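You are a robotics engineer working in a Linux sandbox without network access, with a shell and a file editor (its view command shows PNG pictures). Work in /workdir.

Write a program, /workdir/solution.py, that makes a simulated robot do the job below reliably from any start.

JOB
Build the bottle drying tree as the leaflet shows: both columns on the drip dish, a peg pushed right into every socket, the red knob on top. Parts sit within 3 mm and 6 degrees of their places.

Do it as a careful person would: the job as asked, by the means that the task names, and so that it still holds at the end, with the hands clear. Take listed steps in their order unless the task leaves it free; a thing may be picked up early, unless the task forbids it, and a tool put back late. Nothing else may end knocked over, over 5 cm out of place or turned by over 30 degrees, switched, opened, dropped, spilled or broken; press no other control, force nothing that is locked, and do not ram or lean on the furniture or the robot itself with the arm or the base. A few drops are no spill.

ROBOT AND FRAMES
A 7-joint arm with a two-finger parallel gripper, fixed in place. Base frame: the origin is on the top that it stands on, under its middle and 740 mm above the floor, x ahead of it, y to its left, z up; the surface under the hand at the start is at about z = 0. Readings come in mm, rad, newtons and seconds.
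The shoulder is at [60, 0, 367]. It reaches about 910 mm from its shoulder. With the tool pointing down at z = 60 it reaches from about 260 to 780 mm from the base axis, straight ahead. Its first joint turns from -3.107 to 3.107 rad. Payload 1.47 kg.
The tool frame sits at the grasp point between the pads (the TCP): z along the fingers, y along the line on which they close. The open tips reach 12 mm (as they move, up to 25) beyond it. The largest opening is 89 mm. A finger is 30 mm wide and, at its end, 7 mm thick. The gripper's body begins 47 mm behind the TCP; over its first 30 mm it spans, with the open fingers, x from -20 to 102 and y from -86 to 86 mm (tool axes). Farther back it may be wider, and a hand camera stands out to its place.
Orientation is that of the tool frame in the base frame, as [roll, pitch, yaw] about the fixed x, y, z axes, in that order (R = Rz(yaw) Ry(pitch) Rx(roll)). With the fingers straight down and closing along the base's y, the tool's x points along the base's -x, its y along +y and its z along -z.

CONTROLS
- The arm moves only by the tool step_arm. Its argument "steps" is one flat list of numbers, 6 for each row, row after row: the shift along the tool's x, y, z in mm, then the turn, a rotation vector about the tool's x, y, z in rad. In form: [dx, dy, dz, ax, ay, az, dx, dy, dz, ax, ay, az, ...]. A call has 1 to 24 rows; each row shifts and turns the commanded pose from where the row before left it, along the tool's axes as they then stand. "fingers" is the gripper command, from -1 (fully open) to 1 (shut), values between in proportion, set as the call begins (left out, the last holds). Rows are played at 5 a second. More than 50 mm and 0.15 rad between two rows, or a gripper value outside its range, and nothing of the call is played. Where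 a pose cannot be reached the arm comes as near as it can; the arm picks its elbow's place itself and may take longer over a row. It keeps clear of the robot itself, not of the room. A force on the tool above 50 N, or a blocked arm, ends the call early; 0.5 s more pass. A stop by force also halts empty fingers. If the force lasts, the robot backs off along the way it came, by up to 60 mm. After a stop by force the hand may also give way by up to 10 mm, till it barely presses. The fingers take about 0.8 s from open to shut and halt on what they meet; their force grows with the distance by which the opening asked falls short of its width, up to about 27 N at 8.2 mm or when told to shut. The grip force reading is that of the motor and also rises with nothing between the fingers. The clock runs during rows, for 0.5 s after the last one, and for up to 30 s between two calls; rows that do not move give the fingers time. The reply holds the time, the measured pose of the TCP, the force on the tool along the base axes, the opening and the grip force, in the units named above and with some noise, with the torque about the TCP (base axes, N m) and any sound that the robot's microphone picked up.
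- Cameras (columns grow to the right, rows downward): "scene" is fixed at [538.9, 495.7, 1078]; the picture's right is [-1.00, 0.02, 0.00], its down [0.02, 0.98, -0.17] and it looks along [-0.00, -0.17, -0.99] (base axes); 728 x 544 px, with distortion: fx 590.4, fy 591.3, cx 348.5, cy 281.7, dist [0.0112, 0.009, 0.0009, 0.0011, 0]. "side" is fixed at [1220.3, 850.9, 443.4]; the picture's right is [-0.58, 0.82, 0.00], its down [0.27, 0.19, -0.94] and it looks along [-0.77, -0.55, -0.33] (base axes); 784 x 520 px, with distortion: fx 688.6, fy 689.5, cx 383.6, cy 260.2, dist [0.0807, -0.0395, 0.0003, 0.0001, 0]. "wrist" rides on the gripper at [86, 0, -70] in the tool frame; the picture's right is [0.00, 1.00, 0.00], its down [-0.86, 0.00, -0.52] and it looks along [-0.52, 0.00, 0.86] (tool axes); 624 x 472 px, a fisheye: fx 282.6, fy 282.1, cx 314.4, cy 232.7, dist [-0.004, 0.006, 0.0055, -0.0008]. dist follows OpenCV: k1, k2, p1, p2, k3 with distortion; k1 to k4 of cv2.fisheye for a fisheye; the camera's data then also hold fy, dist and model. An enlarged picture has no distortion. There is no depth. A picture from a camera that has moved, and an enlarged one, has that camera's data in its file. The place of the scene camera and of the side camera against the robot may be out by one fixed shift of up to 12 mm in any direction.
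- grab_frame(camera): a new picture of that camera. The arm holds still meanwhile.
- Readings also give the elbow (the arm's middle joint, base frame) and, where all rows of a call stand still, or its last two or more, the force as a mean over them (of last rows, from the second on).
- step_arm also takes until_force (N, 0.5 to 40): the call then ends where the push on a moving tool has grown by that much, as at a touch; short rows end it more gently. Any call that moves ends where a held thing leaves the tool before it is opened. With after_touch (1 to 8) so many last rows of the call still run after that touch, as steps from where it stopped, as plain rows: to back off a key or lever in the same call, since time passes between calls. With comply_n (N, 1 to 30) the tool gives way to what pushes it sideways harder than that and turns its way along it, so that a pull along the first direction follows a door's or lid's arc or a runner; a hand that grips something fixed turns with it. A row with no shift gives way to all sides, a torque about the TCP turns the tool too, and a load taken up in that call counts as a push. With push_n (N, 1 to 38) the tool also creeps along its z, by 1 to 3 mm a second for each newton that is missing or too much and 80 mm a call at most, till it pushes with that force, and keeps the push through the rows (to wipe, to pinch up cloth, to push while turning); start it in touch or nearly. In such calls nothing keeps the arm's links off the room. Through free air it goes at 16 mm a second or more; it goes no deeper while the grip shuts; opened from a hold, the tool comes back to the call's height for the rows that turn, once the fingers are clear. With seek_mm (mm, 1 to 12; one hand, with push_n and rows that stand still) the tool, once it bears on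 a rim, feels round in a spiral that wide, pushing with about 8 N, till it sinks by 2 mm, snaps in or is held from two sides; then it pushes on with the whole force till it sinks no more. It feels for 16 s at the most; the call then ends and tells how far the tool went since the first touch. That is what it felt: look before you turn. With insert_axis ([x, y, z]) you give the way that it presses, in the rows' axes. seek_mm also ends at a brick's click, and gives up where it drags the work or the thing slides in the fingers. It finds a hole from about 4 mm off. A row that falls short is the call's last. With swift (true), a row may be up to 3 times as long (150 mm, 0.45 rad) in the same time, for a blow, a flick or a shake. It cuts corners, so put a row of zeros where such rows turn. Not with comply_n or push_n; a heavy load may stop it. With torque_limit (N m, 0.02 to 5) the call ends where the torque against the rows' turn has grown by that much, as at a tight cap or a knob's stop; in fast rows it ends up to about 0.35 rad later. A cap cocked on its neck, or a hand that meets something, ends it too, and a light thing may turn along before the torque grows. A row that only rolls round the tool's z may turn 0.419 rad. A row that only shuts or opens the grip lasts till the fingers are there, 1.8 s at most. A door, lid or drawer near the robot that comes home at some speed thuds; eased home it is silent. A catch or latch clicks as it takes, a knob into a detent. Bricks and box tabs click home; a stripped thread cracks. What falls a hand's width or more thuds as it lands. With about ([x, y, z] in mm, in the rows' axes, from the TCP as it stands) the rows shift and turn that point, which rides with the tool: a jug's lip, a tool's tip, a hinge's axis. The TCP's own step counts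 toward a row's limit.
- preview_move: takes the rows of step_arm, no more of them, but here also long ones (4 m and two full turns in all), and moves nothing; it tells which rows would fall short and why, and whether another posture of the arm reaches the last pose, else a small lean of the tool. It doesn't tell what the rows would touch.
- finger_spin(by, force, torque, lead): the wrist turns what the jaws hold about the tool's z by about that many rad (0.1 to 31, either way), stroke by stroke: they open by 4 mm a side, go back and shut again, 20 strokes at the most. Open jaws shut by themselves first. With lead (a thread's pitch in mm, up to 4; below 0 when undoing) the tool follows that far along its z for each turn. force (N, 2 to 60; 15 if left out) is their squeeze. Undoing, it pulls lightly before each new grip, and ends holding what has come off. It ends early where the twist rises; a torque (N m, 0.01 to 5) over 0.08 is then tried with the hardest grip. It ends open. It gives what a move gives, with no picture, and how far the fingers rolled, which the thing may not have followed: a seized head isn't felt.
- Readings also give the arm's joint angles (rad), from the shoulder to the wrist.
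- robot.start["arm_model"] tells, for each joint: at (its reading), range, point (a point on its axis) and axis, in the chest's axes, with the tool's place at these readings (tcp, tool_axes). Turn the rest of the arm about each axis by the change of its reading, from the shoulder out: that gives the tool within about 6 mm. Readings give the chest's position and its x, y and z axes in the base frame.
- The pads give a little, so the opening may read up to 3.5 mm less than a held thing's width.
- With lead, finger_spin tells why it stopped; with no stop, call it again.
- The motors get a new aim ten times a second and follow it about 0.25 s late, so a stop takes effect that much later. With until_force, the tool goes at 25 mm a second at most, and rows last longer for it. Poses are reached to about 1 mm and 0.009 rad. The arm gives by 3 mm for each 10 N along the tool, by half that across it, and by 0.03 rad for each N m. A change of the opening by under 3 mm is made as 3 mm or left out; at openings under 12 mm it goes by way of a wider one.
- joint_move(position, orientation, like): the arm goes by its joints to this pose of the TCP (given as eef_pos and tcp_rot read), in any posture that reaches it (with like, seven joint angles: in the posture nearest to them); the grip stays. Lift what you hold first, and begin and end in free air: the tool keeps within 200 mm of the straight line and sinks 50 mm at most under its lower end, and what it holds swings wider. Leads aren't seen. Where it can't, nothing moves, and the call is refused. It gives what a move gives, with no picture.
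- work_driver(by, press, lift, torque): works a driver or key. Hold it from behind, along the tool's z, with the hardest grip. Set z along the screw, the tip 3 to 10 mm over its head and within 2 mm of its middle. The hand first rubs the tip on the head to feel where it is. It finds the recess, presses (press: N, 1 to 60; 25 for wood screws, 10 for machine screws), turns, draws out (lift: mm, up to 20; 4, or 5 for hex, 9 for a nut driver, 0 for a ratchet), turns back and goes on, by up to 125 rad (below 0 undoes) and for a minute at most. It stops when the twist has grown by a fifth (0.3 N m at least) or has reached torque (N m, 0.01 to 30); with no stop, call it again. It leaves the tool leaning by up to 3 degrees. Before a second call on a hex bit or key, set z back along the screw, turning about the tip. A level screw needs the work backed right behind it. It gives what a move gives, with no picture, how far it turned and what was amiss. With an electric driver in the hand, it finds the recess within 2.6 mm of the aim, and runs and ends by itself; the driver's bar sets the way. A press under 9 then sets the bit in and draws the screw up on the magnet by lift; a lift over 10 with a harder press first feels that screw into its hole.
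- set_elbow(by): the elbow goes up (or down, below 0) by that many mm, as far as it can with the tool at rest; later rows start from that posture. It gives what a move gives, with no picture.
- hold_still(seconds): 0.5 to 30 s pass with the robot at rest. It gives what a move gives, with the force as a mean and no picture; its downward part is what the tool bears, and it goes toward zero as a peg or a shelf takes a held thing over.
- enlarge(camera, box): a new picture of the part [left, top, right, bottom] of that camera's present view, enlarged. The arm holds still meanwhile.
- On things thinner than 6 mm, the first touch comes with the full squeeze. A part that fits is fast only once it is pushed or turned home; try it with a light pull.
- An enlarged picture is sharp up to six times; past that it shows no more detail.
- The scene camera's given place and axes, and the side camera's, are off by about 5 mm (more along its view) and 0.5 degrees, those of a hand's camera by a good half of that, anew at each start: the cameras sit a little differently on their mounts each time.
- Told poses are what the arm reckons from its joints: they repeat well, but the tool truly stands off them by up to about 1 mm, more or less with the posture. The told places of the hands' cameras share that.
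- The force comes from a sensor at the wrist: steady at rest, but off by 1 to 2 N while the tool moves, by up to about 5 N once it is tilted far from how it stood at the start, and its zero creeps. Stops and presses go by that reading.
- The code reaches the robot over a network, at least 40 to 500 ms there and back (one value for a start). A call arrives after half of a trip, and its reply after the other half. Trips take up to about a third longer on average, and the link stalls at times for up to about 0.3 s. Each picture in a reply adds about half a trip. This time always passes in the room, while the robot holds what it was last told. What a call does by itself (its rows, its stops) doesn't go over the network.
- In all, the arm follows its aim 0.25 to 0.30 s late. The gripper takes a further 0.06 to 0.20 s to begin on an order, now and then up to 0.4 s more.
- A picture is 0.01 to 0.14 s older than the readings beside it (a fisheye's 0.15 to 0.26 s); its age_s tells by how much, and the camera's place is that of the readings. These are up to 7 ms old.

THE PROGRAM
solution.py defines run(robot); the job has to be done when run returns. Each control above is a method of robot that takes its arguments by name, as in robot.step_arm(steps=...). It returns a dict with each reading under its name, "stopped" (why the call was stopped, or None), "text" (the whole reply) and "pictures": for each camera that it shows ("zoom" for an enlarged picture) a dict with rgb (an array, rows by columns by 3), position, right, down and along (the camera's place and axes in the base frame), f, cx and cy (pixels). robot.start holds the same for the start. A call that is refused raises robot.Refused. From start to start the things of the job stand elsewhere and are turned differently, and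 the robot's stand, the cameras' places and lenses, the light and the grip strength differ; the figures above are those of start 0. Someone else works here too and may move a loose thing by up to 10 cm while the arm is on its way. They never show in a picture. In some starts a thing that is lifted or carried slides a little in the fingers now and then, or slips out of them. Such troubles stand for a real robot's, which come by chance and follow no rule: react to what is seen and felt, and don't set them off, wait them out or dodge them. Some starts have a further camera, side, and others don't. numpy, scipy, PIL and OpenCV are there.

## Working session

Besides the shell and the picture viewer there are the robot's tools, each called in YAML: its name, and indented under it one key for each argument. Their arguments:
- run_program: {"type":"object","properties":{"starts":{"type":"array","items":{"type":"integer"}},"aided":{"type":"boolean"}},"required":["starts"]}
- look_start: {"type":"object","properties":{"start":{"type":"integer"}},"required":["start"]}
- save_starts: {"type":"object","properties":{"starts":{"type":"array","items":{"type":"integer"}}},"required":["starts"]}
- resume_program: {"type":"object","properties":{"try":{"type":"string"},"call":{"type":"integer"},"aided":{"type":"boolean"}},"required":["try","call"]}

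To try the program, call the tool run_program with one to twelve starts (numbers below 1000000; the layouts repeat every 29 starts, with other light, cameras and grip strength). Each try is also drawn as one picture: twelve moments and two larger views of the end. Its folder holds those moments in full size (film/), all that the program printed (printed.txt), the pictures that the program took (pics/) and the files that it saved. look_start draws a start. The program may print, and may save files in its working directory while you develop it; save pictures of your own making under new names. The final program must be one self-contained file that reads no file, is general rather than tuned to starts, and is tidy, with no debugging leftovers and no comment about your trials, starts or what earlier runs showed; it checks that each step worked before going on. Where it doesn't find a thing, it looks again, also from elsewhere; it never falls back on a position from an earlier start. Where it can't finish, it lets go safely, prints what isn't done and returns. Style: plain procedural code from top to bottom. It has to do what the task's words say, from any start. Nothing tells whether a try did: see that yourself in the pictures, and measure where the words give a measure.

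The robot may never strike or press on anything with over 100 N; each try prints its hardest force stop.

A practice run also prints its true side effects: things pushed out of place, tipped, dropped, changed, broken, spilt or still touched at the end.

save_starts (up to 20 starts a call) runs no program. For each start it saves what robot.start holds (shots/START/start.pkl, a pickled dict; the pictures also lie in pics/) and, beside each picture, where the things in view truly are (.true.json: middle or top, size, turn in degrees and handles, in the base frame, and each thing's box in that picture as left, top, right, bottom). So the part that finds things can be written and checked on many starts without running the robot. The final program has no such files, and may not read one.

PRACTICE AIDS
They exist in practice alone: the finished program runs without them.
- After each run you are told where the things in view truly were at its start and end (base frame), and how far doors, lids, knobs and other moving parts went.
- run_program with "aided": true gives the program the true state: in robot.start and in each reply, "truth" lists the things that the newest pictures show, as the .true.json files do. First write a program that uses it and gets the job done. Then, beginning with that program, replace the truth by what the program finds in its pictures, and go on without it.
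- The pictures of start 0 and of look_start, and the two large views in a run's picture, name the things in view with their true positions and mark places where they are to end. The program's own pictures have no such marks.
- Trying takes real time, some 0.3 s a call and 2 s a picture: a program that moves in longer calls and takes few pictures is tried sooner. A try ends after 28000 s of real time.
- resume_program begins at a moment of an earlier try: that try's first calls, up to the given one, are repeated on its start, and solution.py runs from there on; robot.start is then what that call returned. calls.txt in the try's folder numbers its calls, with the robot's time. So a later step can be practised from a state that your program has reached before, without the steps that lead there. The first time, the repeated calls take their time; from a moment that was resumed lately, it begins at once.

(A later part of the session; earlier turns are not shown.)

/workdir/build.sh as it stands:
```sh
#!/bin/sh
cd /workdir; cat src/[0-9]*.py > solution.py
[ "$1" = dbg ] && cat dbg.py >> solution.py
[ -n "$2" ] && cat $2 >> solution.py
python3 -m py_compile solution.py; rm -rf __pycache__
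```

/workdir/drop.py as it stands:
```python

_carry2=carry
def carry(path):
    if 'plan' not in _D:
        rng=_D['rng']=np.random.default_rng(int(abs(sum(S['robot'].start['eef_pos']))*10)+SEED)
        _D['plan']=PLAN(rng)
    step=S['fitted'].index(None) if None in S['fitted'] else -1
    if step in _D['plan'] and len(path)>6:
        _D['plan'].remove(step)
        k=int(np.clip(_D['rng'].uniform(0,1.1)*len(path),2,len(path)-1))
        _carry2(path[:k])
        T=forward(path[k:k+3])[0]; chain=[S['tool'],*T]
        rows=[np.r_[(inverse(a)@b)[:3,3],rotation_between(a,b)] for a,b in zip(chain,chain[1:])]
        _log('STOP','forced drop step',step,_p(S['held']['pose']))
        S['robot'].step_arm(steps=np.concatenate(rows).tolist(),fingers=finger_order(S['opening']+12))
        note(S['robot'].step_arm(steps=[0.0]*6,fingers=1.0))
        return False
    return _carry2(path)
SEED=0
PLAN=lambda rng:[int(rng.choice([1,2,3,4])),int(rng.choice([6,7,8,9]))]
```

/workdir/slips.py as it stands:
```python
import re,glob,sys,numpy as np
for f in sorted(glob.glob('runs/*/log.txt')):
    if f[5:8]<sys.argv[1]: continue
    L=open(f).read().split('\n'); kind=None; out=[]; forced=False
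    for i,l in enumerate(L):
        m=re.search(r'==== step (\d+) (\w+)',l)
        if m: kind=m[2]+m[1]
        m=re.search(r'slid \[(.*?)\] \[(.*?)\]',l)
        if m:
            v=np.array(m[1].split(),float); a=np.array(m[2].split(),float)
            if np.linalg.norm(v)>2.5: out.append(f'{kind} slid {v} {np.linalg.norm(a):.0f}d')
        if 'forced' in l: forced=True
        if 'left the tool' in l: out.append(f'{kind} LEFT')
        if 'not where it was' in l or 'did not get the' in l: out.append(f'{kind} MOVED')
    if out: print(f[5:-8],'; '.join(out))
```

```bash
cd /workdir; ./build.sh dbg
```

```text
(no output)
```

run_program:
  starts: [30,31,32,33,34,35,36,37,38,39,40,41]

```text
start 30: the program ran to its end; ended at 414 s after 272 calls; force stops 0; side effects: none; picture: runs/020_start30/film.png
truly, at the start (base frame, mm): drip dish middle [511.0, 213.0, 45.0], turned -179.0 degrees; green column middle [772.0, 358.0, 58.0], turned -121.0 degrees; white peg middle [674.0, 297.0, 62.0], turned -179.0 degrees; white peg middle [675.0, 251.0, 62.0], turned -179.0 degrees; white peg middle [676.0, 205.0, 62.0], turned -179.0 degrees; white peg middle [677.0, 159.0, 62.0], turned -179.0 degrees; green column middle [243.0, 342.0, 58.0], turned -3.0 degrees; white peg middle [344.0, 289.0, 62.0], turned -179.0 degrees; white peg middle [345.0, 243.0, 62.0], turned -179.0 degrees; white peg middle [346.0, 197.0, 62.0], turned -179.0 degrees; white peg middle [347.0, 151.0, 62.0], turned -179.0 degrees; red top knob middle [244.0, 133.0, 43.0], turned -140.0 degrees; leaflet middle [529.0, -154.0, 133.0], turned -179.0 degrees; spinner lid middle [510.0, -447.0, 243.0], turned to -0.0 degrees (shut 0.0, open 95.0); spinner crank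 middle [558.0, -445.0, 282.0], turned to -0.0 degrees (shut 0.0, open 360.0); cheese dish middle [300.0, -385.0, 140.0], turned 0.0 degrees
truly, at the end (base frame, mm): drip dish middle [511.0, 213.0, 45.0], turned -179.0 degrees; green column middle [510.0, 213.0, 200.0], turned -133.0 degrees; white peg middle [552.0, 173.0, 211.0], turned 135.0 degrees; white peg middle [471.0, 171.0, 211.0], turned 98.0 degrees; white peg middle [469.0, 253.0, 210.0], turned -125.0 degrees; white peg middle [550.0, 255.0, 210.0], turned 145.0 degrees; green column middle [511.0, 213.0, 110.0], turned 1.0 degrees; white peg middle [512.0, 155.0, 121.0], turned 81.0 degrees; white peg middle [453.0, 211.0, 120.0], turned 100.0 degrees; white peg middle [509.0, 270.0, 120.0], turned -170.0 degrees; white peg middle [568.0, 214.0, 121.0], turned 90.0 degrees; red top knob middle [510.0, 213.0, 263.0], turned -178.0 degrees
truly, parts that move: spinner lid turns from 0 (shut) to 95 (open) degrees: -0 at the start, -0 to -0 on the way, -0 at the end; spinner crank turns from 0 (shut) to 360 (open) degrees: -0 at the start, -0 to -0 on the way, -0 at the end; cheese mill lid turns from 0 (shut) to 100 (open) degrees: -0 at the start, -0 to -0 on the way, -0 at the end; cheese mill crank turns from 0 (shut) to 360 (open) degrees: -0 at the start, -0 to -0 on the way, -0 at the end
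The tree is built.
[272] end; cpu 21

start 31: the program ran to its end; ended at 424 s after 259 calls; force stops 0; side effects: none; picture: runs/020_start31/film.png
truly, at the start (base frame, mm): drip dish middle [472.0, 227.0, 45.0], turned -179.0 degrees; green column middle [766.0, 385.0, 58.0], turned -170.0 degrees; white peg middle [635.0, 309.0, 62.0], turned -179.0 degrees; white peg middle [636.0, 263.0, 62.0], turned -179.0 degrees; white peg middle [637.0, 217.0, 62.0], turned -179.0 degrees; white peg middle [637.0, 171.0, 62.0], turned -179.0 degrees; green column middle [194.0, 379.0, 58.0], turned 105.0 degrees; white peg middle [305.0, 304.0, 62.0], turned -179.0 degrees; white peg middle [306.0, 258.0, 62.0], turned -179.0 degrees; white peg middle [307.0, 212.0, 62.0], turned -179.0 degrees; white peg middle [307.0, 166.0, 62.0], turned -179.0 degrees; red top knob middle [237.0, 188.0, 43.0], turned -179.0 degrees; leaflet middle [493.0, -156.0, 133.0], turned 177.0 degrees; tree board middle [472.0, 172.0, 17.0], turned -179.0 degrees
truly, at the end (base frame, mm): drip dish middle [472.0, 227.0, 45.0], turned -179.0 degrees; green column middle [472.0, 227.0, 200.0], turned 136.0 degrees; white peg middle [432.0, 185.0, 210.0], turned -92.0 degrees; white peg middle [431.0, 267.0, 211.0], turned -131.0 degrees; white peg middle [512.0, 268.0, 211.0], turned 135.0 degrees; white peg middle [514.0, 187.0, 211.0], turned -165.0 degrees; green column middle [472.0, 227.0, 110.0], turned 91.0 degrees; white peg middle [473.0, 170.0, 121.0], turned 91.0 degrees; white peg middle [414.0, 226.0, 120.0], turned 99.0 degrees; white peg middle [471.0, 284.0, 121.0], turned -178.0 degrees; white peg middle [529.0, 228.0, 121.0], turned 90.0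 degrees; red top knob middle [472.0, 227.0, 263.0], turned -179.0 degrees; tree board middle [472.0, 172.0, 17.0], turned -179.0 degrees
The tree is built.
[259] end; cpu 21

start 32: the program ran to its end; ended at 366 s after 239 calls; force stops 0; side effects: none; picture: runs/020_start32/film.png
truly, at the start (base frame, mm): drip dish middle [460.0, 319.0, 45.0], turned 179.0 degrees; green column middle [734.0, 476.0, 58.0], turned 51.0 degrees; white peg middle [626.0, 398.0, 62.0], turned 179.0 degrees; white peg middle [626.0, 352.0, 62.0], turned 179.0 degrees; white peg middle [625.0, 306.0, 62.0], turned 179.0 degrees; white peg middle [625.0, 260.0, 62.0], turned 179.0 degrees; green column middle [191.0, 382.0, 70.0], turned 179.0 degrees; white peg middle [296.0, 401.0, 62.0], turned 179.0 degrees; white peg middle [296.0, 355.0, 62.0], turned 179.0 degrees; white peg middle [295.0, 309.0, 62.0], turned 179.0 degrees; white peg middle [295.0, 263.0, 62.0], turned 179.0 degrees; red top knob middle [219.0, 204.0, 43.0], turned 59.0 degrees; tree board middle [460.0, 264.0, 17.0], turned 179.0 degrees
truly, at the end (base frame, mm): drip dish middle [460.0, 319.0, 45.0], turned 179.0 degrees; green column middle [460.0, 319.0, 200.0], turned 135.0 degrees; white peg middle [501.0, 360.0, 211.0], turned -83.0 degrees; white peg middle [501.0, 279.0, 211.0], turned 135.0 degrees; white peg middle [420.0, 279.0, 211.0], turned -82.0 degrees; white peg middle [419.0, 360.0, 210.0], turned -144.0 degrees; green column middle [460.0, 319.0, 110.0], turned 180.0 degrees; white peg middle [460.0, 262.0, 120.0], turned 75.0 degrees; white peg middle [403.0, 320.0, 121.0], turned -123.0 degrees; white peg middle [461.0, 377.0, 120.0], turned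 131.0 degrees; white peg middle [518.0, 319.0, 120.0], turned 63.0 degrees; red top knob middle [460.0, 320.0, 263.0], turned 89.0 degrees
The tree is built.
[239] end; cpu 21

start 33: the simulator could not run this start; take another

start 34: the program ran to its end; ended at 408 s after 249 calls; force stops 0; side effects: none; picture: runs/020_start34/film.png
truly, at the start (base frame, mm): drip dish middle [462.0, 236.0, 45.0], turned 2.0 degrees; green column middle [201.0, 129.0, 70.0], turned -26.0 degrees; white peg middle [300.0, 149.0, 62.0], turned 2.0 degrees; white peg middle [299.0, 195.0, 62.0], turned 2.0 degrees; white peg middle [297.0, 241.0, 62.0], turned 2.0 degrees; white peg middle [295.0, 287.0, 62.0], turned 2.0 degrees; green column middle [750.0, 141.0, 70.0], turned -76.0 degrees; white peg middle [630.0, 162.0, 62.0], turned 2.0 degrees; white peg middle [628.0, 208.0, 62.0], turned 2.0 degrees; white peg middle [627.0, 254.0, 62.0], turned 2.0 degrees; white peg middle [625.0, 300.0, 62.0], turned 2.0 degrees; red top knob middle [696.0, 280.0, 43.0], turned 2.0 degrees; tree board middle [460.0, 291.0, 17.0], turned 2.0 degrees
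truly, at the end (base frame, mm): drip dish middle [462.0, 236.0, 45.0], turned 2.0 degrees; green column middle [462.0, 236.0, 110.0], turned 3.0 degrees; white peg middle [460.0, 293.0, 120.0], turned 11.0 degrees; white peg middle [404.0, 233.0, 120.0], turned -61.0 degrees; white peg middle [465.0, 178.0, 120.0], turned -102.0 degrees; white peg middle [520.0, 238.0, 120.0], turned -79.0 degrees; green column middle [462.0, 236.0, 200.0], turned -41.0 degrees; white peg middle [500.0, 279.0, 210.0], turned -14.0 degrees; white peg middle [419.0, 274.0, 210.0], turned 57.0 degrees; white peg middle [424.0, 192.0, 210.0], turned 63.0 degrees; white peg middle [505.0, 198.0, 210.0], turned -56.0 degrees; red top knob middle [462.0, 236.0, 263.0], turned 3.0 degrees
The tree is built.
[249] end; cpu 22

start 35: the program ran to its end; ended at 402 s after 265 calls; force stops 0; side effects: none; picture: runs/020_start35/film.png
truly, at the start (base frame, mm): drip dish middle [462.0, 306.0, 45.0], turned 179.0 degrees; green column middle [781.0, 437.0, 58.0], turned -48.0 degrees; white peg middle [630.0, 382.0, 62.0], turned 179.0 degrees; white peg middle [628.0, 336.0, 62.0], turned 179.0 degrees; white peg middle [627.0, 290.0, 62.0], turned 179.0 degrees; white peg middle [626.0, 244.0, 62.0], turned 179.0 degrees; green column middle [216.0, 381.0, 70.0], turned 84.0 degrees; white peg middle [300.0, 391.0, 62.0], turned 179.0 degrees; white peg middle [298.0, 345.0, 62.0], turned 179.0 degrees; white peg middle [297.0, 299.0, 62.0], turned 179.0 degrees; white peg middle [296.0, 253.0, 62.0], turned 179.0 degrees; red top knob middle [196.0, 217.0, 43.0], turned 101.0 degrees; leaflet middle [500.0, -54.0, 133.0], turned 179.0 degrees; tree board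 middle [461.0, 251.0, 17.0], turned 179.0 degrees; spinner crank middle [508.0, -345.0, 282.0], turned to -0.0 degrees (shut 0.0, open 360.0)
truly, at the end (base frame, mm): drip dish middle [463.0, 306.0, 45.0], turned 179.0 degrees; green column middle [462.0, 307.0, 200.0], turned 44.0 degrees; white peg middle [504.0, 346.0, 210.0], turned 107.0 degrees; white peg middle [502.0, 265.0, 211.0], turned 132.0 degrees; white peg middle [421.0, 267.0, 210.0], turned -95.0 degrees; white peg middle [422.0, 348.0, 210.0], turned -128.0 degrees; green column middle [463.0, 307.0, 110.0], turned 89.0 degrees; white peg middle [520.0, 305.0, 121.0], turned 123.0 degrees; white peg middle [461.0, 249.0, 120.0], turned 74.0 degrees; white peg middle [405.0, 308.0, 120.0], turned -118.0 degrees; white peg middle [464.0, 364.0, 121.0], turned 136.0 degrees; red top knob middle [463.0, 307.0, 263.0], turned 89.0 degrees
truly, parts that move: spinner crank turns from 0 (shut) to 360 (open) degrees: -0 at the start, -0 to -0 on the way, -0 at the end
The tree is built.
[265] end; cpu 21

start 36: the program ran to its end; ended at 408 s after 279 calls; force stops 0; side effects: none; picture: runs/020_start36/film.png
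truly, at the start (base frame, mm): drip dish middle [506.0, 312.0, 45.0], turned -178.0 degrees; green column middle [745.0, 398.0, 70.0], turned 7.0 degrees; white peg middle [669.0, 397.0, 62.0], turned -178.0 degrees; white peg middle [670.0, 351.0, 62.0], turned -178.0 degrees; white peg middle [671.0, 305.0, 62.0], turned -178.0 degrees; white peg middle [672.0, 259.0, 62.0], turned -178.0 degrees; green column middle [220.0, 376.0, 70.0], turned -101.0 degrees; white peg middle [339.0, 388.0, 62.0], turned -178.0 degrees; white peg middle [340.0, 342.0, 62.0], turned -178.0 degrees; white peg middle [341.0, 296.0, 62.0], turned -178.0 degrees; white peg middle [343.0, 250.0, 62.0], turned -178.0 degrees; red top knob middle [254.0, 200.0, 43.0], turned -178.0 degrees; leaflet middle [511.0, -45.0, 133.0], turned 180.0 degrees; tree board middle [507.0, 257.0, 17.0], turned -178.0 degrees; spinner crank middle [508.0, -345.0, 282.0], turned to -0.0 degrees (shut 0.0, open 360.0); spinner lid middle [460.0, -347.0, 243.0], turned to -0.0 degrees (shut 0.0, open 95.0)
truly, at the end (base frame, mm): drip dish middle [506.0, 312.0, 45.0], turned -178.0 degrees; green column middle [506.0, 313.0, 200.0], turned 47.0 degrees; white peg middle [548.0, 273.0, 211.0], turned 82.0 degrees; white peg middle [467.0, 271.0, 211.0], turned -42.0 degrees; white peg middle [464.0, 352.0, 210.0], turned -142.0 degrees; white peg middle [546.0, 354.0, 210.0], turned 128.0 degrees; green column middle [506.0, 312.0, 110.0], turned -88.0 degrees; white peg middle [564.0, 314.0, 120.0], turned 140.0 degrees; white peg middle [508.0, 255.0, 121.0], turned 89.0 degrees; white peg middle [448.0, 310.0, 120.0], turned -115.0 degrees; white peg middle [504.0, 370.0, 120.0], turned 133.0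 degrees; red top knob middle [506.0, 313.0, 263.0], turned -178.0 degrees
truly, parts that move: spinner crank turns from 0 (shut) to 360 (open) degrees: -0 at the start, -0 to -0 on the way, -0 at the end; spinner lid turns from 0 (shut) to 95 (open) degrees: -0 at the start, -0 to -0 on the way, -0 at the end
The tree is built.
[279] end; cpu 22

start 37: the program ran to its end; ended at 439 s after 268 calls; force stops 0; side effects: none; picture: runs/020_start37/film.png
truly, at the start (base frame, mm): drip dish middle [497.0, 220.0, 45.0], turned 178.0 degrees; green column middle [743.0, 267.0, 70.0], turned -107.0 degrees; white peg middle [665.0, 295.0, 62.0], turned 178.0 degrees; white peg middle [663.0, 249.0, 62.0], turned 178.0 degrees; white peg middle [662.0, 203.0, 62.0], turned 178.0 degrees; white peg middle [660.0, 157.0, 62.0], turned 178.0 degrees; green column middle [229.0, 289.0, 70.0], turned 178.0 degrees; white peg middle [335.0, 306.0, 62.0], turned 178.0 degrees; white peg middle [333.0, 260.0, 62.0], turned 178.0 degrees; white peg middle [332.0, 214.0, 62.0], turned 178.0 degrees; white peg middle [330.0, 168.0, 62.0], turned 178.0 degrees; red top knob middle [247.0, 128.0, 43.0], turned 12.0 degrees; leaflet middle [459.0, -137.0, 133.0], turned 177.0 degrees; tree board middle [495.0, 165.0, 17.0], turned 178.0 degrees
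truly, at the end (base frame, mm): drip dish middle [497.0, 220.0, 45.0], turned 178.0 degrees; green column middle [497.0, 221.0, 200.0], turned -137.0 degrees; white peg middle [536.0, 179.0, 211.0], turned 131.0 degrees; white peg middle [455.0, 181.0, 211.0], turned -85.0 degrees; white peg middle [457.0, 263.0, 210.0], turned -128.0 degrees; white peg middle [539.0, 260.0, 210.0], turned 160.0 degrees; green column middle [497.0, 220.0, 110.0], turned 178.0 degrees; white peg middle [495.0, 163.0, 120.0], turned 74.0 degrees; white peg middle [439.0, 222.0, 120.0], turned 97.0 degrees; white peg middle [499.0, 278.0, 120.0], turned -173.0 degrees; white peg middle [555.0, 219.0, 121.0], turned 80.0 degrees; red top knob middle [497.0, 221.0, 263.0], turned -1.0 degrees; leaflet middle [459.0, -137.0, 133.0], turned 177.0 degrees
The tree is built.
[268] end; cpu 22

start 38: the program ran to its end; ended at 399 s after 263 calls; force stops 0; side effects: none; picture: runs/020_start38/film.png
truly, at the start (base frame, mm): drip dish middle [530.0, 310.0, 45.0], turned -180.0 degrees; green column middle [813.0, 397.0, 70.0], turned -163.0 degrees; white peg middle [695.0, 390.0, 62.0], turned -180.0 degrees; white peg middle [695.0, 344.0, 62.0], turned -180.0 degrees; white peg middle [695.0, 298.0, 62.0], turned -180.0 degrees; white peg middle [695.0, 252.0, 62.0], turned -180.0 degrees; green column middle [310.0, 506.0, 40.0], turned -173.0 degrees; white peg middle [365.0, 390.0, 62.0], turned -180.0 degrees; white peg middle [365.0, 344.0, 62.0], turned -180.0 degrees; white peg middle [365.0, 298.0, 62.0], turned -180.0 degrees; white peg middle [365.0, 252.0, 62.0], turned -180.0 degrees; red top knob middle [271.0, 267.0, 43.0], turned 117.0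 degrees; tree board middle [530.0, 255.0, 17.0], turned -180.0 degrees; leaflet middle [503.0, -48.0, 133.0], turned 180.0 degrees
truly, at the end (base frame, mm): drip dish middle [530.0, 310.0, 45.0], turned 180.0 degrees; green column middle [530.0, 310.0, 200.0], turned 135.0 degrees; white peg middle [490.0, 269.0, 210.0], turned 126.0 degrees; white peg middle [490.0, 351.0, 211.0], turned -138.0 degrees; white peg middle [571.0, 351.0, 210.0], turned 126.0 degrees; white peg middle [571.0, 270.0, 211.0], turned 130.0 degrees; green column middle [530.0, 310.0, 110.0], turned -180.0 degrees; white peg middle [587.0, 310.0, 121.0], turned 157.0 degrees; white peg middle [530.0, 253.0, 121.0], turned 88.0 degrees; white peg middle [472.0, 310.0, 120.0], turned -117.0 degrees; white peg middle [530.0, 368.0, 120.0], turned -75.0 degrees; red top knob middle [531.0, 310.0, 263.0], turned 90.0 degrees; leaflet middle [503.0, -48.0, 133.0], turned 180.0 degrees; cheese mill presser middle [200.0, -275.0, 352.0], slid to -0.0 (shut 0.0, open 38.0); cheese mill lid middle [200.0, -296.0, 383.0], turned to -0.0 degrees (shut 0.0, open 100.0)
truly, parts that move: cheese mill presser slides from 0 (shut) to 38 (open) mm: -0 at the start, -0 to -0 on the way, -0 at the end; cheese mill lid turns from 0 (shut) to 100 (open) degrees: -0 at the start, -0 to -0 on the way, -0 at the end
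The tree is built.
[263] end; cpu 20

start 39: the program ran to its end; ended at 460 s after 265 calls; force stops 0; side effects: none; picture: runs/020_start39/film.png
truly, at the start (base frame, mm): drip dish middle [508.0, 271.0, 45.0], turned -174.0 degrees; green column middle [760.0, 446.0, 58.0], turned 4.0 degrees; white peg middle [664.0, 367.0, 62.0], turned -174.0 degrees; white peg middle [669.0, 321.0, 62.0], turned -174.0 degrees; white peg middle [673.0, 275.0, 62.0], turned -174.0 degrees; white peg middle [678.0, 230.0, 62.0], turned -174.0 degrees; green column middle [227.0, 390.0, 58.0], turned 32.0 degrees; white peg middle [336.0, 335.0, 62.0], turned -174.0 degrees; white peg middle [340.0, 289.0, 62.0], turned -174.0 degrees; white peg middle [345.0, 243.0, 62.0], turned -174.0 degrees; white peg middle [349.0, 197.0, 62.0], turned -174.0 degrees; red top knob middle [259.0, 178.0, 43.0], turned -26.0 degrees; tree board middle [513.0, 216.0, 17.0], turned -174.0 degrees; leaflet middle [568.0, -109.0, 133.0], turned -179.0 degrees
truly, at the end (base frame, mm): drip dish middle [508.0, 271.0, 45.0], turned -174.0 degrees; green column middle [508.0, 272.0, 200.0], turned 51.0 degrees; white peg middle [552.0, 236.0, 211.0], turned 84.0 degrees; white peg middle [472.0, 227.0, 211.0], turned 124.0 degrees; white peg middle [463.0, 308.0, 211.0], turned -127.0 degrees; white peg middle [544.0, 316.0, 211.0], turned 142.0 degrees; green column middle [508.0, 271.0, 110.0], turned 6.0 degrees; white peg middle [514.0, 214.0, 121.0], turned 93.0 degrees; white peg middle [451.0, 265.0, 121.0], turned 116.0 degrees; white peg middle [502.0, 329.0, 120.0], turned -147.0 degrees; white peg middle [565.0, 277.0, 120.0], turned 87.0 degrees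; red top knob middle [508.0, 272.0, 263.0], turned 6.0 degrees
The tree is built.
[265] end; cpu 20

start 40: the program ran to its end; ended at 437 s after 264 calls; force stops 0; side effects: none; picture: runs/020_start40/film.png
truly, at the start (base frame, mm): drip dish middle [470.0, 311.0, 45.0], turned -178.0 degrees; green column middle [781.0, 416.0, 70.0], turned 86.0 degrees; white peg middle [632.0, 397.0, 62.0], turned -178.0 degrees; white peg middle [634.0, 351.0, 62.0], turned -178.0 degrees; white peg middle [635.0, 305.0, 62.0], turned -178.0 degrees; white peg middle [637.0, 259.0, 62.0], turned -178.0 degrees; green column middle [192.0, 399.0, 70.0], turned -169.0 degrees; white peg middle [302.0, 385.0, 62.0], turned -178.0 degrees; white peg middle [304.0, 339.0, 62.0], turned -178.0 degrees; white peg middle [306.0, 293.0, 62.0], turned -178.0 degrees; white peg middle [307.0, 247.0, 62.0], turned -178.0 degrees; red top knob middle [240.0, 209.0, 43.0], turned 94.0 degrees; leaflet middle [521.0, -58.0, 133.0], turned 179.0 degrees; tree board middle [472.0, 256.0, 17.0], turned -178.0 degrees; spinner lid middle [460.0, -347.0, 243.0], turned to -0.0 degrees (shut 0.0, open 95.0); spinner crank middle [508.0, -345.0, 282.0], turned to -0.0 degrees (shut 0.0, open 360.0)
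truly, at the end (base frame, mm): drip dish middle [470.0, 311.0, 45.0], turned -178.0 degrees; green column middle [470.0, 311.0, 200.0], turned 137.0 degrees; white peg middle [512.0, 272.0, 210.0], turned 152.0 degrees; white peg middle [431.0, 269.0, 210.0], turned -52.0 degrees; white peg middle [428.0, 351.0, 210.0], turned -124.0 degrees; white peg middle [509.0, 354.0, 210.0], turned 128.0 degrees; green column middle [470.0, 311.0, 110.0], turned -178.0 degrees; white peg middle [472.0, 254.0, 121.0], turned 91.0 degrees; white peg middle [412.0, 309.0, 120.0], turned -115.0 degrees; white peg middle [468.0, 369.0, 120.0], turned 133.0 degrees; white peg middle [528.0, 313.0, 120.0], turned 83.0 degrees; red top knob middle [470.0, 312.0, 263.0], turned 92.0 degrees
truly, parts that move: spinner lid turns from 0 (shut) to 95 (open) degrees: -0 at the start, -0 to -0 on the way, -0 at the end; spinner crank turns from 0 (shut) to 360 (open) degrees: -0 at the start, -0 to -0 on the way, -0 at the end
The tree is built.
[264] end; cpu 20

start 41: the program ran to its end; ended at 414 s after 262 calls; force stops 0; side effects: none; picture: runs/020_start41/film.png
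truly, at the start (base frame, mm): drip dish middle [469.0, 277.0, 45.0], turned -178.0 degrees; green column middle [731.0, 436.0, 58.0], turned 113.0 degrees; white peg middle [631.0, 362.0, 62.0], turned -178.0 degrees; white peg middle [633.0, 316.0, 62.0], turned -178.0 degrees; white peg middle [634.0, 270.0, 62.0], turned -178.0 degrees; white peg middle [635.0, 224.0, 62.0], turned -178.0 degrees; green column middle [164.0, 491.0, 40.0], turned 53.0 degrees; white peg middle [301.0, 352.0, 62.0], turned -178.0 degrees; white peg middle [303.0, 306.0, 62.0], turned -178.0 degrees; white peg middle [304.0, 261.0, 62.0], turned -178.0 degrees; white peg middle [305.0, 215.0, 62.0], turned -178.0 degrees; red top knob middle [235.0, 236.0, 43.0], turned -178.0 degrees; leaflet middle [559.0, -92.0, 133.0], turned -177.0 degrees; spinner crank middle [508.0, -395.0, 282.0], turned to -0.0 degrees (shut 0.0, open 360.0); spinner lid middle [460.0, -397.0, 243.0], turned to -0.0 degrees (shut 0.0, open 95.0); salad spinner middle [460.0, -387.0, 174.0], turned 0.0 degrees
truly, at the end (base frame, mm): drip dish middle [469.0, 277.0, 45.0], turned -178.0 degrees; green column middle [468.0, 278.0, 200.0], turned 137.0 degrees; white peg middle [510.0, 238.0, 211.0], turned 132.0 degrees; white peg middle [429.0, 236.0, 211.0], turned -78.0 degrees; white peg middle [426.0, 317.0, 210.0], turned -125.0 degrees; white peg middle [508.0, 320.0, 210.0], turned 145.0 degrees; green column middle [468.0, 277.0, 110.0], turned 2.0 degrees; white peg middle [526.0, 279.0, 121.0], turned 130.0 degrees; white peg middle [470.0, 220.0, 121.0], turned 89.0 degrees; white peg middle [411.0, 275.0, 120.0], turned -115.0 degrees; white peg middle [467.0, 335.0, 121.0], turned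 -171.0 degrees; red top knob middle [469.0, 278.0, 263.0], turned -178.0 degrees
truly, parts that move: spinner crank turns from 0 (shut) to 360 (open) degrees: -0 at the start, -0 to -0 on the way, -0 at the end; spinner lid turns from 0 (shut) to 95 (open) degrees: -0 at the start, -0 to -0 on the way, -0 at the end
The tree is built.
[262] end; cpu 20
```

```bash
cd /workdir; cp -r src src_v020; python3 slips.py 020; grep -h TROUBLE runs/020_*/log.txt; sed -i 's/^PLAN=.*/PLAN=lambda rng:[[0,10],[5,10],[5],[10]][int(rng.integers(2))]/' drop.py; tail -2 drop.py; ./build.sh dbg drop.py
```

```text
020_start41 peg9 slid [ 0.7 -0.6 -2.6] 0d
SEED=0
PLAN=lambda rng:[[0,10],[5,10],[5],[10]][int(rng.integers(2))]
```

run_program:
  starts: [1,2,3,5,7,8,10,13]

```text
start 1: the program ran to its end; ended at 495 s after 310 calls; force stops 0; side effects: none; picture: runs/021_start1/film.png
truly, at the start (base frame, mm): drip dish middle [511.0, 213.0, 45.0], turned -179.0 degrees; green column middle [772.0, 358.0, 58.0], turned -121.0 degrees; white peg middle [674.0, 297.0, 62.0], turned -179.0 degrees; white peg middle [675.0, 251.0, 62.0], turned -179.0 degrees; white peg middle [676.0, 205.0, 62.0], turned -179.0 degrees; white peg middle [677.0, 159.0, 62.0], turned -179.0 degrees; green column middle [243.0, 342.0, 58.0], turned -3.0 degrees; white peg middle [344.0, 289.0, 62.0], turned -179.0 degrees; white peg middle [345.0, 243.0, 62.0], turned -179.0 degrees; white peg middle [346.0, 197.0, 62.0], turned -179.0 degrees; white peg middle [347.0, 151.0, 62.0], turned -179.0 degrees; red top knob middle [244.0, 133.0, 43.0], turned -140.0 degrees; tree board middle [512.0, 158.0, 17.0], turned -179.0 degrees
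truly, at the end (base frame, mm): drip dish middle [511.0, 213.0, 45.0], turned -179.0 degrees; green column middle [511.0, 213.0, 200.0], turned -133.0 degrees; white peg middle [553.0, 173.0, 210.0], turned 151.0 degrees; white peg middle [471.0, 171.0, 210.0], turned 110.0 degrees; white peg middle [469.0, 252.0, 210.0], turned -125.0 degrees; white peg middle [551.0, 255.0, 210.0], turned 145.0 degrees; green column middle [511.0, 213.0, 110.0], turned -179.0 degrees; white peg middle [509.0, 270.0, 121.0], turned -160.0 degrees; white peg middle [568.0, 214.0, 120.0], turned -164.0 degrees; white peg middle [512.0, 155.0, 120.0], turned 77.0 degrees; white peg middle [453.0, 211.0, 120.0], turned 118.0 degrees; red top knob middle [468.0, 211.0, 165.0], turned -148.0 degrees
[27] STOP forced drop step 0 [336.6 324.4 131.8] t0.2 h-38 y-1.7
Trouble: the column slipped out of the fingers.
Trouble: the peg is not where it was.
Trouble: the peg is not where it was.
[272] STOP forced drop step 10 [472.1 212.3 311.2] t0.5 h-179 y2.3
Trouble: the knob slipped out of the fingers.
Trouble: the knob is not where it was.
Trouble: no grip on the knob will do.
Trouble: no grip on the knob will do.
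Trouble: no grip on the knob will do.
Trouble: no grip on the knob will do.
Not done: knob.
[310] end; cpu 65

start 2: the program ran to its end; ended at 535 s after 353 calls; force stops 0; side effects: none; picture: runs/021_start2/film.png
truly, at the start (base frame, mm): drip dish middle [472.0, 227.0, 45.0], turned -179.0 degrees; green column middle [766.0, 385.0, 58.0], turned -170.0 degrees; white peg middle [635.0, 309.0, 62.0], turned -179.0 degrees; white peg middle [636.0, 263.0, 62.0], turned -179.0 degrees; white peg middle [637.0, 217.0, 62.0], turned -179.0 degrees; white peg middle [637.0, 171.0, 62.0], turned -179.0 degrees; green column middle [194.0, 379.0, 58.0], turned 105.0 degrees; white peg middle [305.0, 304.0, 62.0], turned -179.0 degrees; white peg middle [306.0, 258.0, 62.0], turned -179.0 degrees; white peg middle [307.0, 212.0, 62.0], turned -179.0 degrees; white peg middle [307.0, 166.0, 62.0], turned -179.0 degrees; red top knob middle [237.0, 188.0, 43.0], turned -179.0 degrees; tree board middle [472.0, 172.0, 17.0], turned -179.0 degrees
truly, at the end (base frame, mm): drip dish middle [472.0, 227.0, 45.0], turned -179.0 degrees; green column middle [471.0, 227.0, 200.0], turned 47.0 degrees; white peg middle [513.0, 188.0, 211.0], turned 133.0 degrees; white peg middle [432.0, 185.0, 211.0], turned -113.0 degrees; white peg middle [429.0, 266.0, 210.0], turned -124.0 degrees; white peg middle [511.0, 269.0, 210.0], turned 164.0 degrees; green column middle [472.0, 227.0, 110.0], turned 92.0 degrees; white peg middle [474.0, 169.0, 121.0], turned 85.0 degrees; white peg middle [414.0, 225.0, 120.0], turned 101.0 degrees; white peg middle [470.0, 284.0, 121.0], turned -177.0 degrees; white peg middle [529.0, 229.0, 120.0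], turned 83.0 degrees; red top knob middle [471.0, 227.0, 263.0], turned 1.0 degrees; tree board middle [472.0, 172.0, 17.0], turned -179.0 degrees
truly, parts that move: cheese mill lid turns from 0 (shut) to 100 (open) degrees: -0 at the start, -0 to -0 on the way, -0 at the end
[124] STOP forced drop step 5 [620.4 346.1 148.9] t6.9 h-5 y-15.1
Trouble: the column slipped out of the fingers.
[250] STOP forced drop step 10 [264.5 202.6 168.4] t0.5 h-73 y28.3
Trouble: the knob slipped out of the fingers.
[289] STOP step_arm stopped in row 3: the held thing left the tool; the commanded pose is now the measured one
Trouble: the knob shifted in the fingers.
Trouble: the knob slipped out of the fingers.
The tree is built.
[353] end; cpu 32

start 3: the program ran to its end; ended at 195 s after 127 calls; force stops 0; side effects: none; picture: runs/021_start3/film.png
truly, at the start (base frame, mm): drip dish middle [460.0, 319.0, 45.0], turned 179.0 degrees; green column middle [734.0, 476.0, 58.0], turned 51.0 degrees; white peg middle [626.0, 398.0, 62.0], turned 179.0 degrees; white peg middle [626.0, 352.0, 62.0], turned 179.0 degrees; white peg middle [625.0, 306.0, 62.0], turned 179.0 degrees; white peg middle [625.0, 260.0, 62.0], turned 179.0 degrees; green column middle [191.0, 382.0, 70.0], turned 179.0 degrees; white peg middle [296.0, 401.0, 62.0], turned 179.0 degrees; white peg middle [296.0, 355.0, 62.0], turned 179.0 degrees; white peg middle [295.0, 309.0, 62.0], turned 179.0 degrees; white peg middle [295.0, 263.0, 62.0], turned 179.0 degrees; red top knob middle [219.0, 204.0, 43.0], turned 59.0 degrees
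truly, at the end (base frame, mm): drip dish middle [460.0, 319.0, 45.0], turned 179.0 degrees; green column middle [603.0, 320.0, 60.0], turned 49.0 degrees; white peg middle [626.0, 398.0, 62.0], turned 179.0 degrees; white peg middle [674.0, 299.0, 30.0], turned 71.0 degrees; white peg middle [628.0, 304.0, 62.0], turned -178.0 degrees; white peg middle [625.0, 260.0, 62.0], turned 179.0 degrees; green column middle [460.0, 319.0, 110.0], turned 179.0 degrees; white peg middle [459.0, 262.0, 120.0], turned 74.0 degrees; white peg middle [403.0, 320.0, 121.0], turned -124.0 degrees; white peg middle [461.0, 377.0, 120.0], turned 130.0 degrees; white peg middle [518.0, 319.0, 120.0], turned 62.0 degrees; red top knob middle [219.0, 204.0, 43.0], turned 59.0 degrees
truly, parts that move: cheese mill presser slides from 0 (shut) to 38 (open) mm: -0 at the start, -0 to -0 on the way, -0 at the end
[112] STOP forced drop step 5 [570.  374.6 227.4] t5.0 h91 y110.4
Trouble: the column slipped out of the fingers.
Trouble: no grip on the column will do.
Trouble: no grip on the column will do.
Trouble: no grip on the column will do.
Trouble: no grip on the column will do.
Not done: column, peg, peg, peg, peg, knob.
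[127] end; cpu 18

start 5: the program ran to its end; ended at 442 s after 293 calls; force stops 0; side effects: none; picture: runs/021_start5/film.png
truly, at the start (base frame, mm): drip dish middle [462.0, 236.0, 45.0], turned 2.0 degrees; green column middle [201.0, 129.0, 70.0], turned -26.0 degrees; white peg middle [300.0, 149.0, 62.0], turned 2.0 degrees; white peg middle [299.0, 195.0, 62.0], turned 2.0 degrees; white peg middle [297.0, 241.0, 62.0], turned 2.0 degrees; white peg middle [295.0, 287.0, 62.0], turned 2.0 degrees; green column middle [750.0, 141.0, 70.0], turned -76.0 degrees; white peg middle [630.0, 162.0, 62.0], turned 2.0 degrees; white peg middle [628.0, 208.0, 62.0], turned 2.0 degrees; white peg middle [627.0, 254.0, 62.0], turned 2.0 degrees; white peg middle [625.0, 300.0, 62.0], turned 2.0 degrees; red top knob middle [696.0, 280.0, 43.0], turned 2.0 degrees; tree board middle [460.0, 291.0, 17.0], turned 2.0 degrees; leaflet middle [548.0, 609.0, 133.0], turned 0.0 degrees
truly, at the end (base frame, mm): drip dish middle [462.0, 236.0, 45.0], turned 2.0 degrees; green column middle [462.0, 236.0, 110.0], turned 3.0 degrees; white peg middle [405.0, 233.0, 120.0], turned -12.0 degrees; white peg middle [465.0, 178.0, 120.0], turned -102.0 degrees; white peg middle [519.0, 238.0, 121.0], turned 58.0 degrees; white peg middle [460.0, 293.0, 120.0], turned 30.0 degrees; green column middle [462.0, 236.0, 200.0], turned -42.0 degrees; white peg middle [501.0, 279.0, 210.0], turned -15.0 degrees; white peg middle [420.0, 275.0, 210.0], turned 56.0 degrees; white peg middle [423.0, 193.0, 210.0], turned 62.0 degrees; white peg middle [504.0, 197.0, 211.0], turned -44.0 degrees; red top knob middle [462.0, 236.0, 263.0], turned 3.0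 degrees
[27] STOP forced drop step 0 [463.1 235.2 110.1] t0.4 h135 y92.1
Trouble: the column slipped out of the fingers.
[248] STOP forced drop step 10 [672.9 285.9 120.6] t0.2 h115 y52.2
Trouble: the knob slipped out of the fingers.
The tree is built.
[293] end; cpu 23

start 7: the program ran to its end; ended at 493 s after 310 calls; force stops 0; side effects: none; picture: runs/021_start7/film.png
truly, at the start (base frame, mm): drip dish middle [506.0, 312.0, 45.0], turned -178.0 degrees; green column middle [745.0, 398.0, 70.0], turned 7.0 degrees; white peg middle [669.0, 397.0, 62.0], turned -178.0 degrees; white peg middle [670.0, 351.0, 62.0], turned -178.0 degrees; white peg middle [671.0, 305.0, 62.0], turned -178.0 degrees; white peg middle [672.0, 259.0, 62.0], turned -178.0 degrees; green column middle [220.0, 376.0, 70.0], turned -101.0 degrees; white peg middle [339.0, 388.0, 62.0], turned -178.0 degrees; white peg middle [340.0, 342.0, 62.0], turned -178.0 degrees; white peg middle [341.0, 296.0, 62.0], turned -178.0 degrees; white peg middle [343.0, 250.0, 62.0], turned -178.0 degrees; red top knob middle [254.0, 200.0, 43.0], turned -178.0 degrees; tree board middle [507.0, 257.0, 17.0], turned -178.0 degrees; leaflet middle [511.0, -45.0, 133.0], turned 180.0 degrees
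truly, at the end (base frame, mm): drip dish middle [506.0, 312.0, 45.0], turned -178.0 degrees; green column middle [506.0, 312.0, 200.0], turned -42.0 degrees; white peg middle [467.0, 270.0, 211.0], turned 137.0 degrees; white peg middle [463.0, 351.0, 211.0], turned -135.0 degrees; white peg middle [545.0, 355.0, 210.0], turned 129.0 degrees; white peg middle [548.0, 273.0, 210.0], turned -159.0 degrees; green column middle [506.0, 312.0, 110.0], turned -88.0 degrees; white peg middle [564.0, 314.0, 120.0], turned 140.0 degrees; white peg middle [508.0, 255.0, 120.0], turned 77.0 degrees; white peg middle [448.0, 311.0, 120.0], turned -115.0 degrees; white peg middle [504.0, 370.0, 120.0], turned 133.0 degrees; red top knob middle [506.0, 312.0, 263.0], turned -177.0 degrees; leaflet middle [511.0, -45.0, 133.0], turned 180.0 degrees; cheese mill presser middle [150.0, -275.0, 352.0], slid to -0.0 (shut 0.0, open 38.0)
truly, parts that move: cheese mill presser slides from 0 (shut) to 38 (open) mm: -0 at the start, -0 to -0 on the way, -0 at the end
[27] STOP forced drop step 0 [222.9 378.2 112.8] t0.1 h20 y78.8
Trouble: the column slipped out of the fingers.
[123] STOP refused joint_move it found no way there; nothing moved
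[220] STOP refused joint_move it found no way there; nothing moved
[244] STOP forced drop step 10 [506.6 312.7 290.2] t0.1 h52 y46.8
Trouble: the knob slipped out of the fingers.
The tree is built.
[310] end; cpu 23

start 8: the program ran to its end; ended at 431 s after 301 calls; force stops 0; side effects: none; picture: runs/021_start8/film.png
truly, at the start (base frame, mm): drip dish middle [497.0, 220.0, 45.0], turned 178.0 degrees; green column middle [743.0, 267.0, 70.0], turned -107.0 degrees; white peg middle [665.0, 295.0, 62.0], turned 178.0 degrees; white peg middle [663.0, 249.0, 62.0], turned 178.0 degrees; white peg middle [662.0, 203.0, 62.0], turned 178.0 degrees; white peg middle [660.0, 157.0, 62.0], turned 178.0 degrees; green column middle [229.0, 289.0, 70.0], turned 178.0 degrees; white peg middle [335.0, 306.0, 62.0], turned 178.0 degrees; white peg middle [333.0, 260.0, 62.0], turned 178.0 degrees; white peg middle [332.0, 214.0, 62.0], turned 178.0 degrees; white peg middle [330.0, 168.0, 62.0], turned 178.0 degrees; red top knob middle [247.0, 128.0, 43.0], turned 12.0 degrees
truly, at the end (base frame, mm): drip dish middle [497.0, 220.0, 45.0], turned 178.0 degrees; green column middle [497.0, 220.0, 200.0], turned -136.0 degrees; white peg middle [536.0, 179.0, 211.0], turned 129.0 degrees; white peg middle [455.0, 181.0, 210.0], turned 125.0 degrees; white peg middle [457.0, 262.0, 211.0], turned -122.0 degrees; white peg middle [539.0, 260.0, 210.0], turned 161.0 degrees; green column middle [497.0, 220.0, 110.0], turned 178.0 degrees; white peg middle [496.0, 163.0, 121.0], turned 85.0 degrees; white peg middle [439.0, 222.0, 120.0], turned 97.0 degrees; white peg middle [499.0, 278.0, 120.0], turned -173.0 degrees; white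 peg middle [555.0, 219.0, 120.0], turned 80.0 degrees; red top knob middle [497.0, 221.0, 263.0], turned -2.0 degrees; leaflet middle [459.0, -137.0, 133.0], turned 177.0 degrees
[27] STOP forced drop step 0 [231.5 291.   79.4] t0.3 h80 y-2.1
Trouble: the column slipped out of the fingers.
[241] STOP forced drop step 10 [496.9 219.2 340.9] t0.4 h78 y43.3
Trouble: the knob slipped out of the fingers.
The tree is built.
[301] end; cpu 23

start 10: the program ran to its end; ended at 376 s after 250 calls; force stops 0; side effects: none; picture: runs/021_start10/film.png
truly, at the start (base frame, mm): drip dish middle [508.0, 271.0, 45.0], turned -174.0 degrees; green column middle [760.0, 446.0, 58.0], turned 4.0 degrees; white peg middle [664.0, 367.0, 62.0], turned -174.0 degrees; white peg middle [669.0, 321.0, 62.0], turned -174.0 degrees; white peg middle [673.0, 275.0, 62.0], turned -174.0 degrees; white peg middle [678.0, 230.0, 62.0], turned -174.0 degrees; green column middle [227.0, 390.0, 58.0], turned 32.0 degrees; white peg middle [336.0, 335.0, 62.0], turned -174.0 degrees; white peg middle [340.0, 289.0, 62.0], turned -174.0 degrees; white peg middle [345.0, 243.0, 62.0], turned -174.0 degrees; white peg middle [349.0, 197.0, 62.0], turned -174.0 degrees; red top knob middle [259.0, 178.0, 43.0], turned -26.0 degrees; tree board middle [513.0, 216.0, 17.0], turned -174.0 degrees
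truly, at the end (base frame, mm): drip dish middle [508.0, 271.0, 45.0], turned -174.0 degrees; green column middle [508.0, 271.0, 200.0], turned -38.0 degrees; white peg middle [543.0, 317.0, 211.0], turned -90.0 degrees; white peg middle [553.0, 236.0, 210.0], turned 157.0 degrees; white peg middle [472.0, 226.0, 210.0], turned 115.0 degrees; white peg middle [462.0, 307.0, 210.0], turned -119.0 degrees; green column middle [508.0, 271.0, 110.0], turned 6.0 degrees; white peg middle [514.0, 214.0, 121.0], turned 98.0 degrees; white peg middle [451.0, 266.0, 121.0], turned 93.0 degrees; white peg middle [502.0, 329.0, 120.0], turned -166.0 degrees; white peg middle [565.0, 277.0, 120.0], turned 87.0 degrees; red top knob middle [471.0, 293.0, 41.0], turned 155.0 degrees
[120] STOP forced drop step 5 [752.5 426.4  57.1] t1.9 h67 y6.7
Trouble: the column slipped out of the fingers.
[235] STOP forced drop step 10 [335.4 223.9 204.4] t0.1 h146 y46.7
Trouble: the knob slipped out of the fingers.
Trouble: no grip on the knob will do.
Trouble: no grip on the knob will do.
Trouble: no grip on the knob will do.
Trouble: no grip on the knob will do.
Not done: knob.
[250] end; cpu 25

start 13: the program ran to its end; ended at 466 s after 292 calls; force stops 0; side effects: none; picture: runs/021_start13/film.png
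truly, at the start (base frame, mm): drip dish middle [471.0, 232.0, 45.0], turned -4.0 degrees; green column middle [203.0, 176.0, 70.0], turned -14.0 degrees; white peg middle [301.0, 163.0, 62.0], turned -4.0 degrees; white peg middle [304.0, 209.0, 62.0], turned -4.0 degrees; white peg middle [307.0, 255.0, 62.0], turned -4.0 degrees; white peg middle [311.0, 301.0, 62.0], turned -4.0 degrees; green column middle [748.0, 132.0, 70.0], turned -28.0 degrees; white peg middle [631.0, 141.0, 62.0], turned -4.0 degrees; white peg middle [634.0, 187.0, 62.0], turned -4.0 degrees; white peg middle [637.0, 233.0, 62.0], turned -4.0 degrees; white peg middle [640.0, 278.0, 62.0], turned -4.0 degrees; red top knob middle [706.0, 277.0, 43.0], turned -109.0 degrees; tree board middle [475.0, 287.0, 17.0], turned -4.0 degrees; leaflet middle [514.0, 603.0, 133.0], turned 3.0 degrees
truly, at the end (base frame, mm): drip dish middle [471.0, 232.0, 45.0], turned -4.0 degrees; green column middle [471.0, 232.0, 110.0], turned -4.0 degrees; white peg middle [475.0, 289.0, 120.0], turned 5.0 degrees; white peg middle [414.0, 236.0, 121.0], turned 50.0 degrees; white peg middle [468.0, 174.0, 120.0], turned -108.0 degrees; white peg middle [529.0, 228.0, 120.0], turned -67.0 degrees; green column middle [471.0, 232.0, 200.0], turned -49.0 degrees; white peg middle [515.0, 270.0, 210.0], turned -22.0 degrees; white peg middle [433.0, 276.0, 210.0], turned 49.0 degrees; white peg middle [428.0, 194.0, 210.0], turned 82.0 degrees; white peg middle [509.0, 189.0, 211.0], turned -50.0 degrees; red top knob middle [471.0, 232.0, 263.0], turned -5.0 degrees
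[26] STOP forced drop step 0 [401.5 236.  135. ] t0.4 h-116 y83.5
Trouble: the column slipped out of the fingers.
[246] STOP forced drop step 10 [636.6 280.3 210.4] t1.1 h88 y22.4
Trouble: the knob slipped out of the fingers.
The tree is built.
[292] end; cpu 27
```

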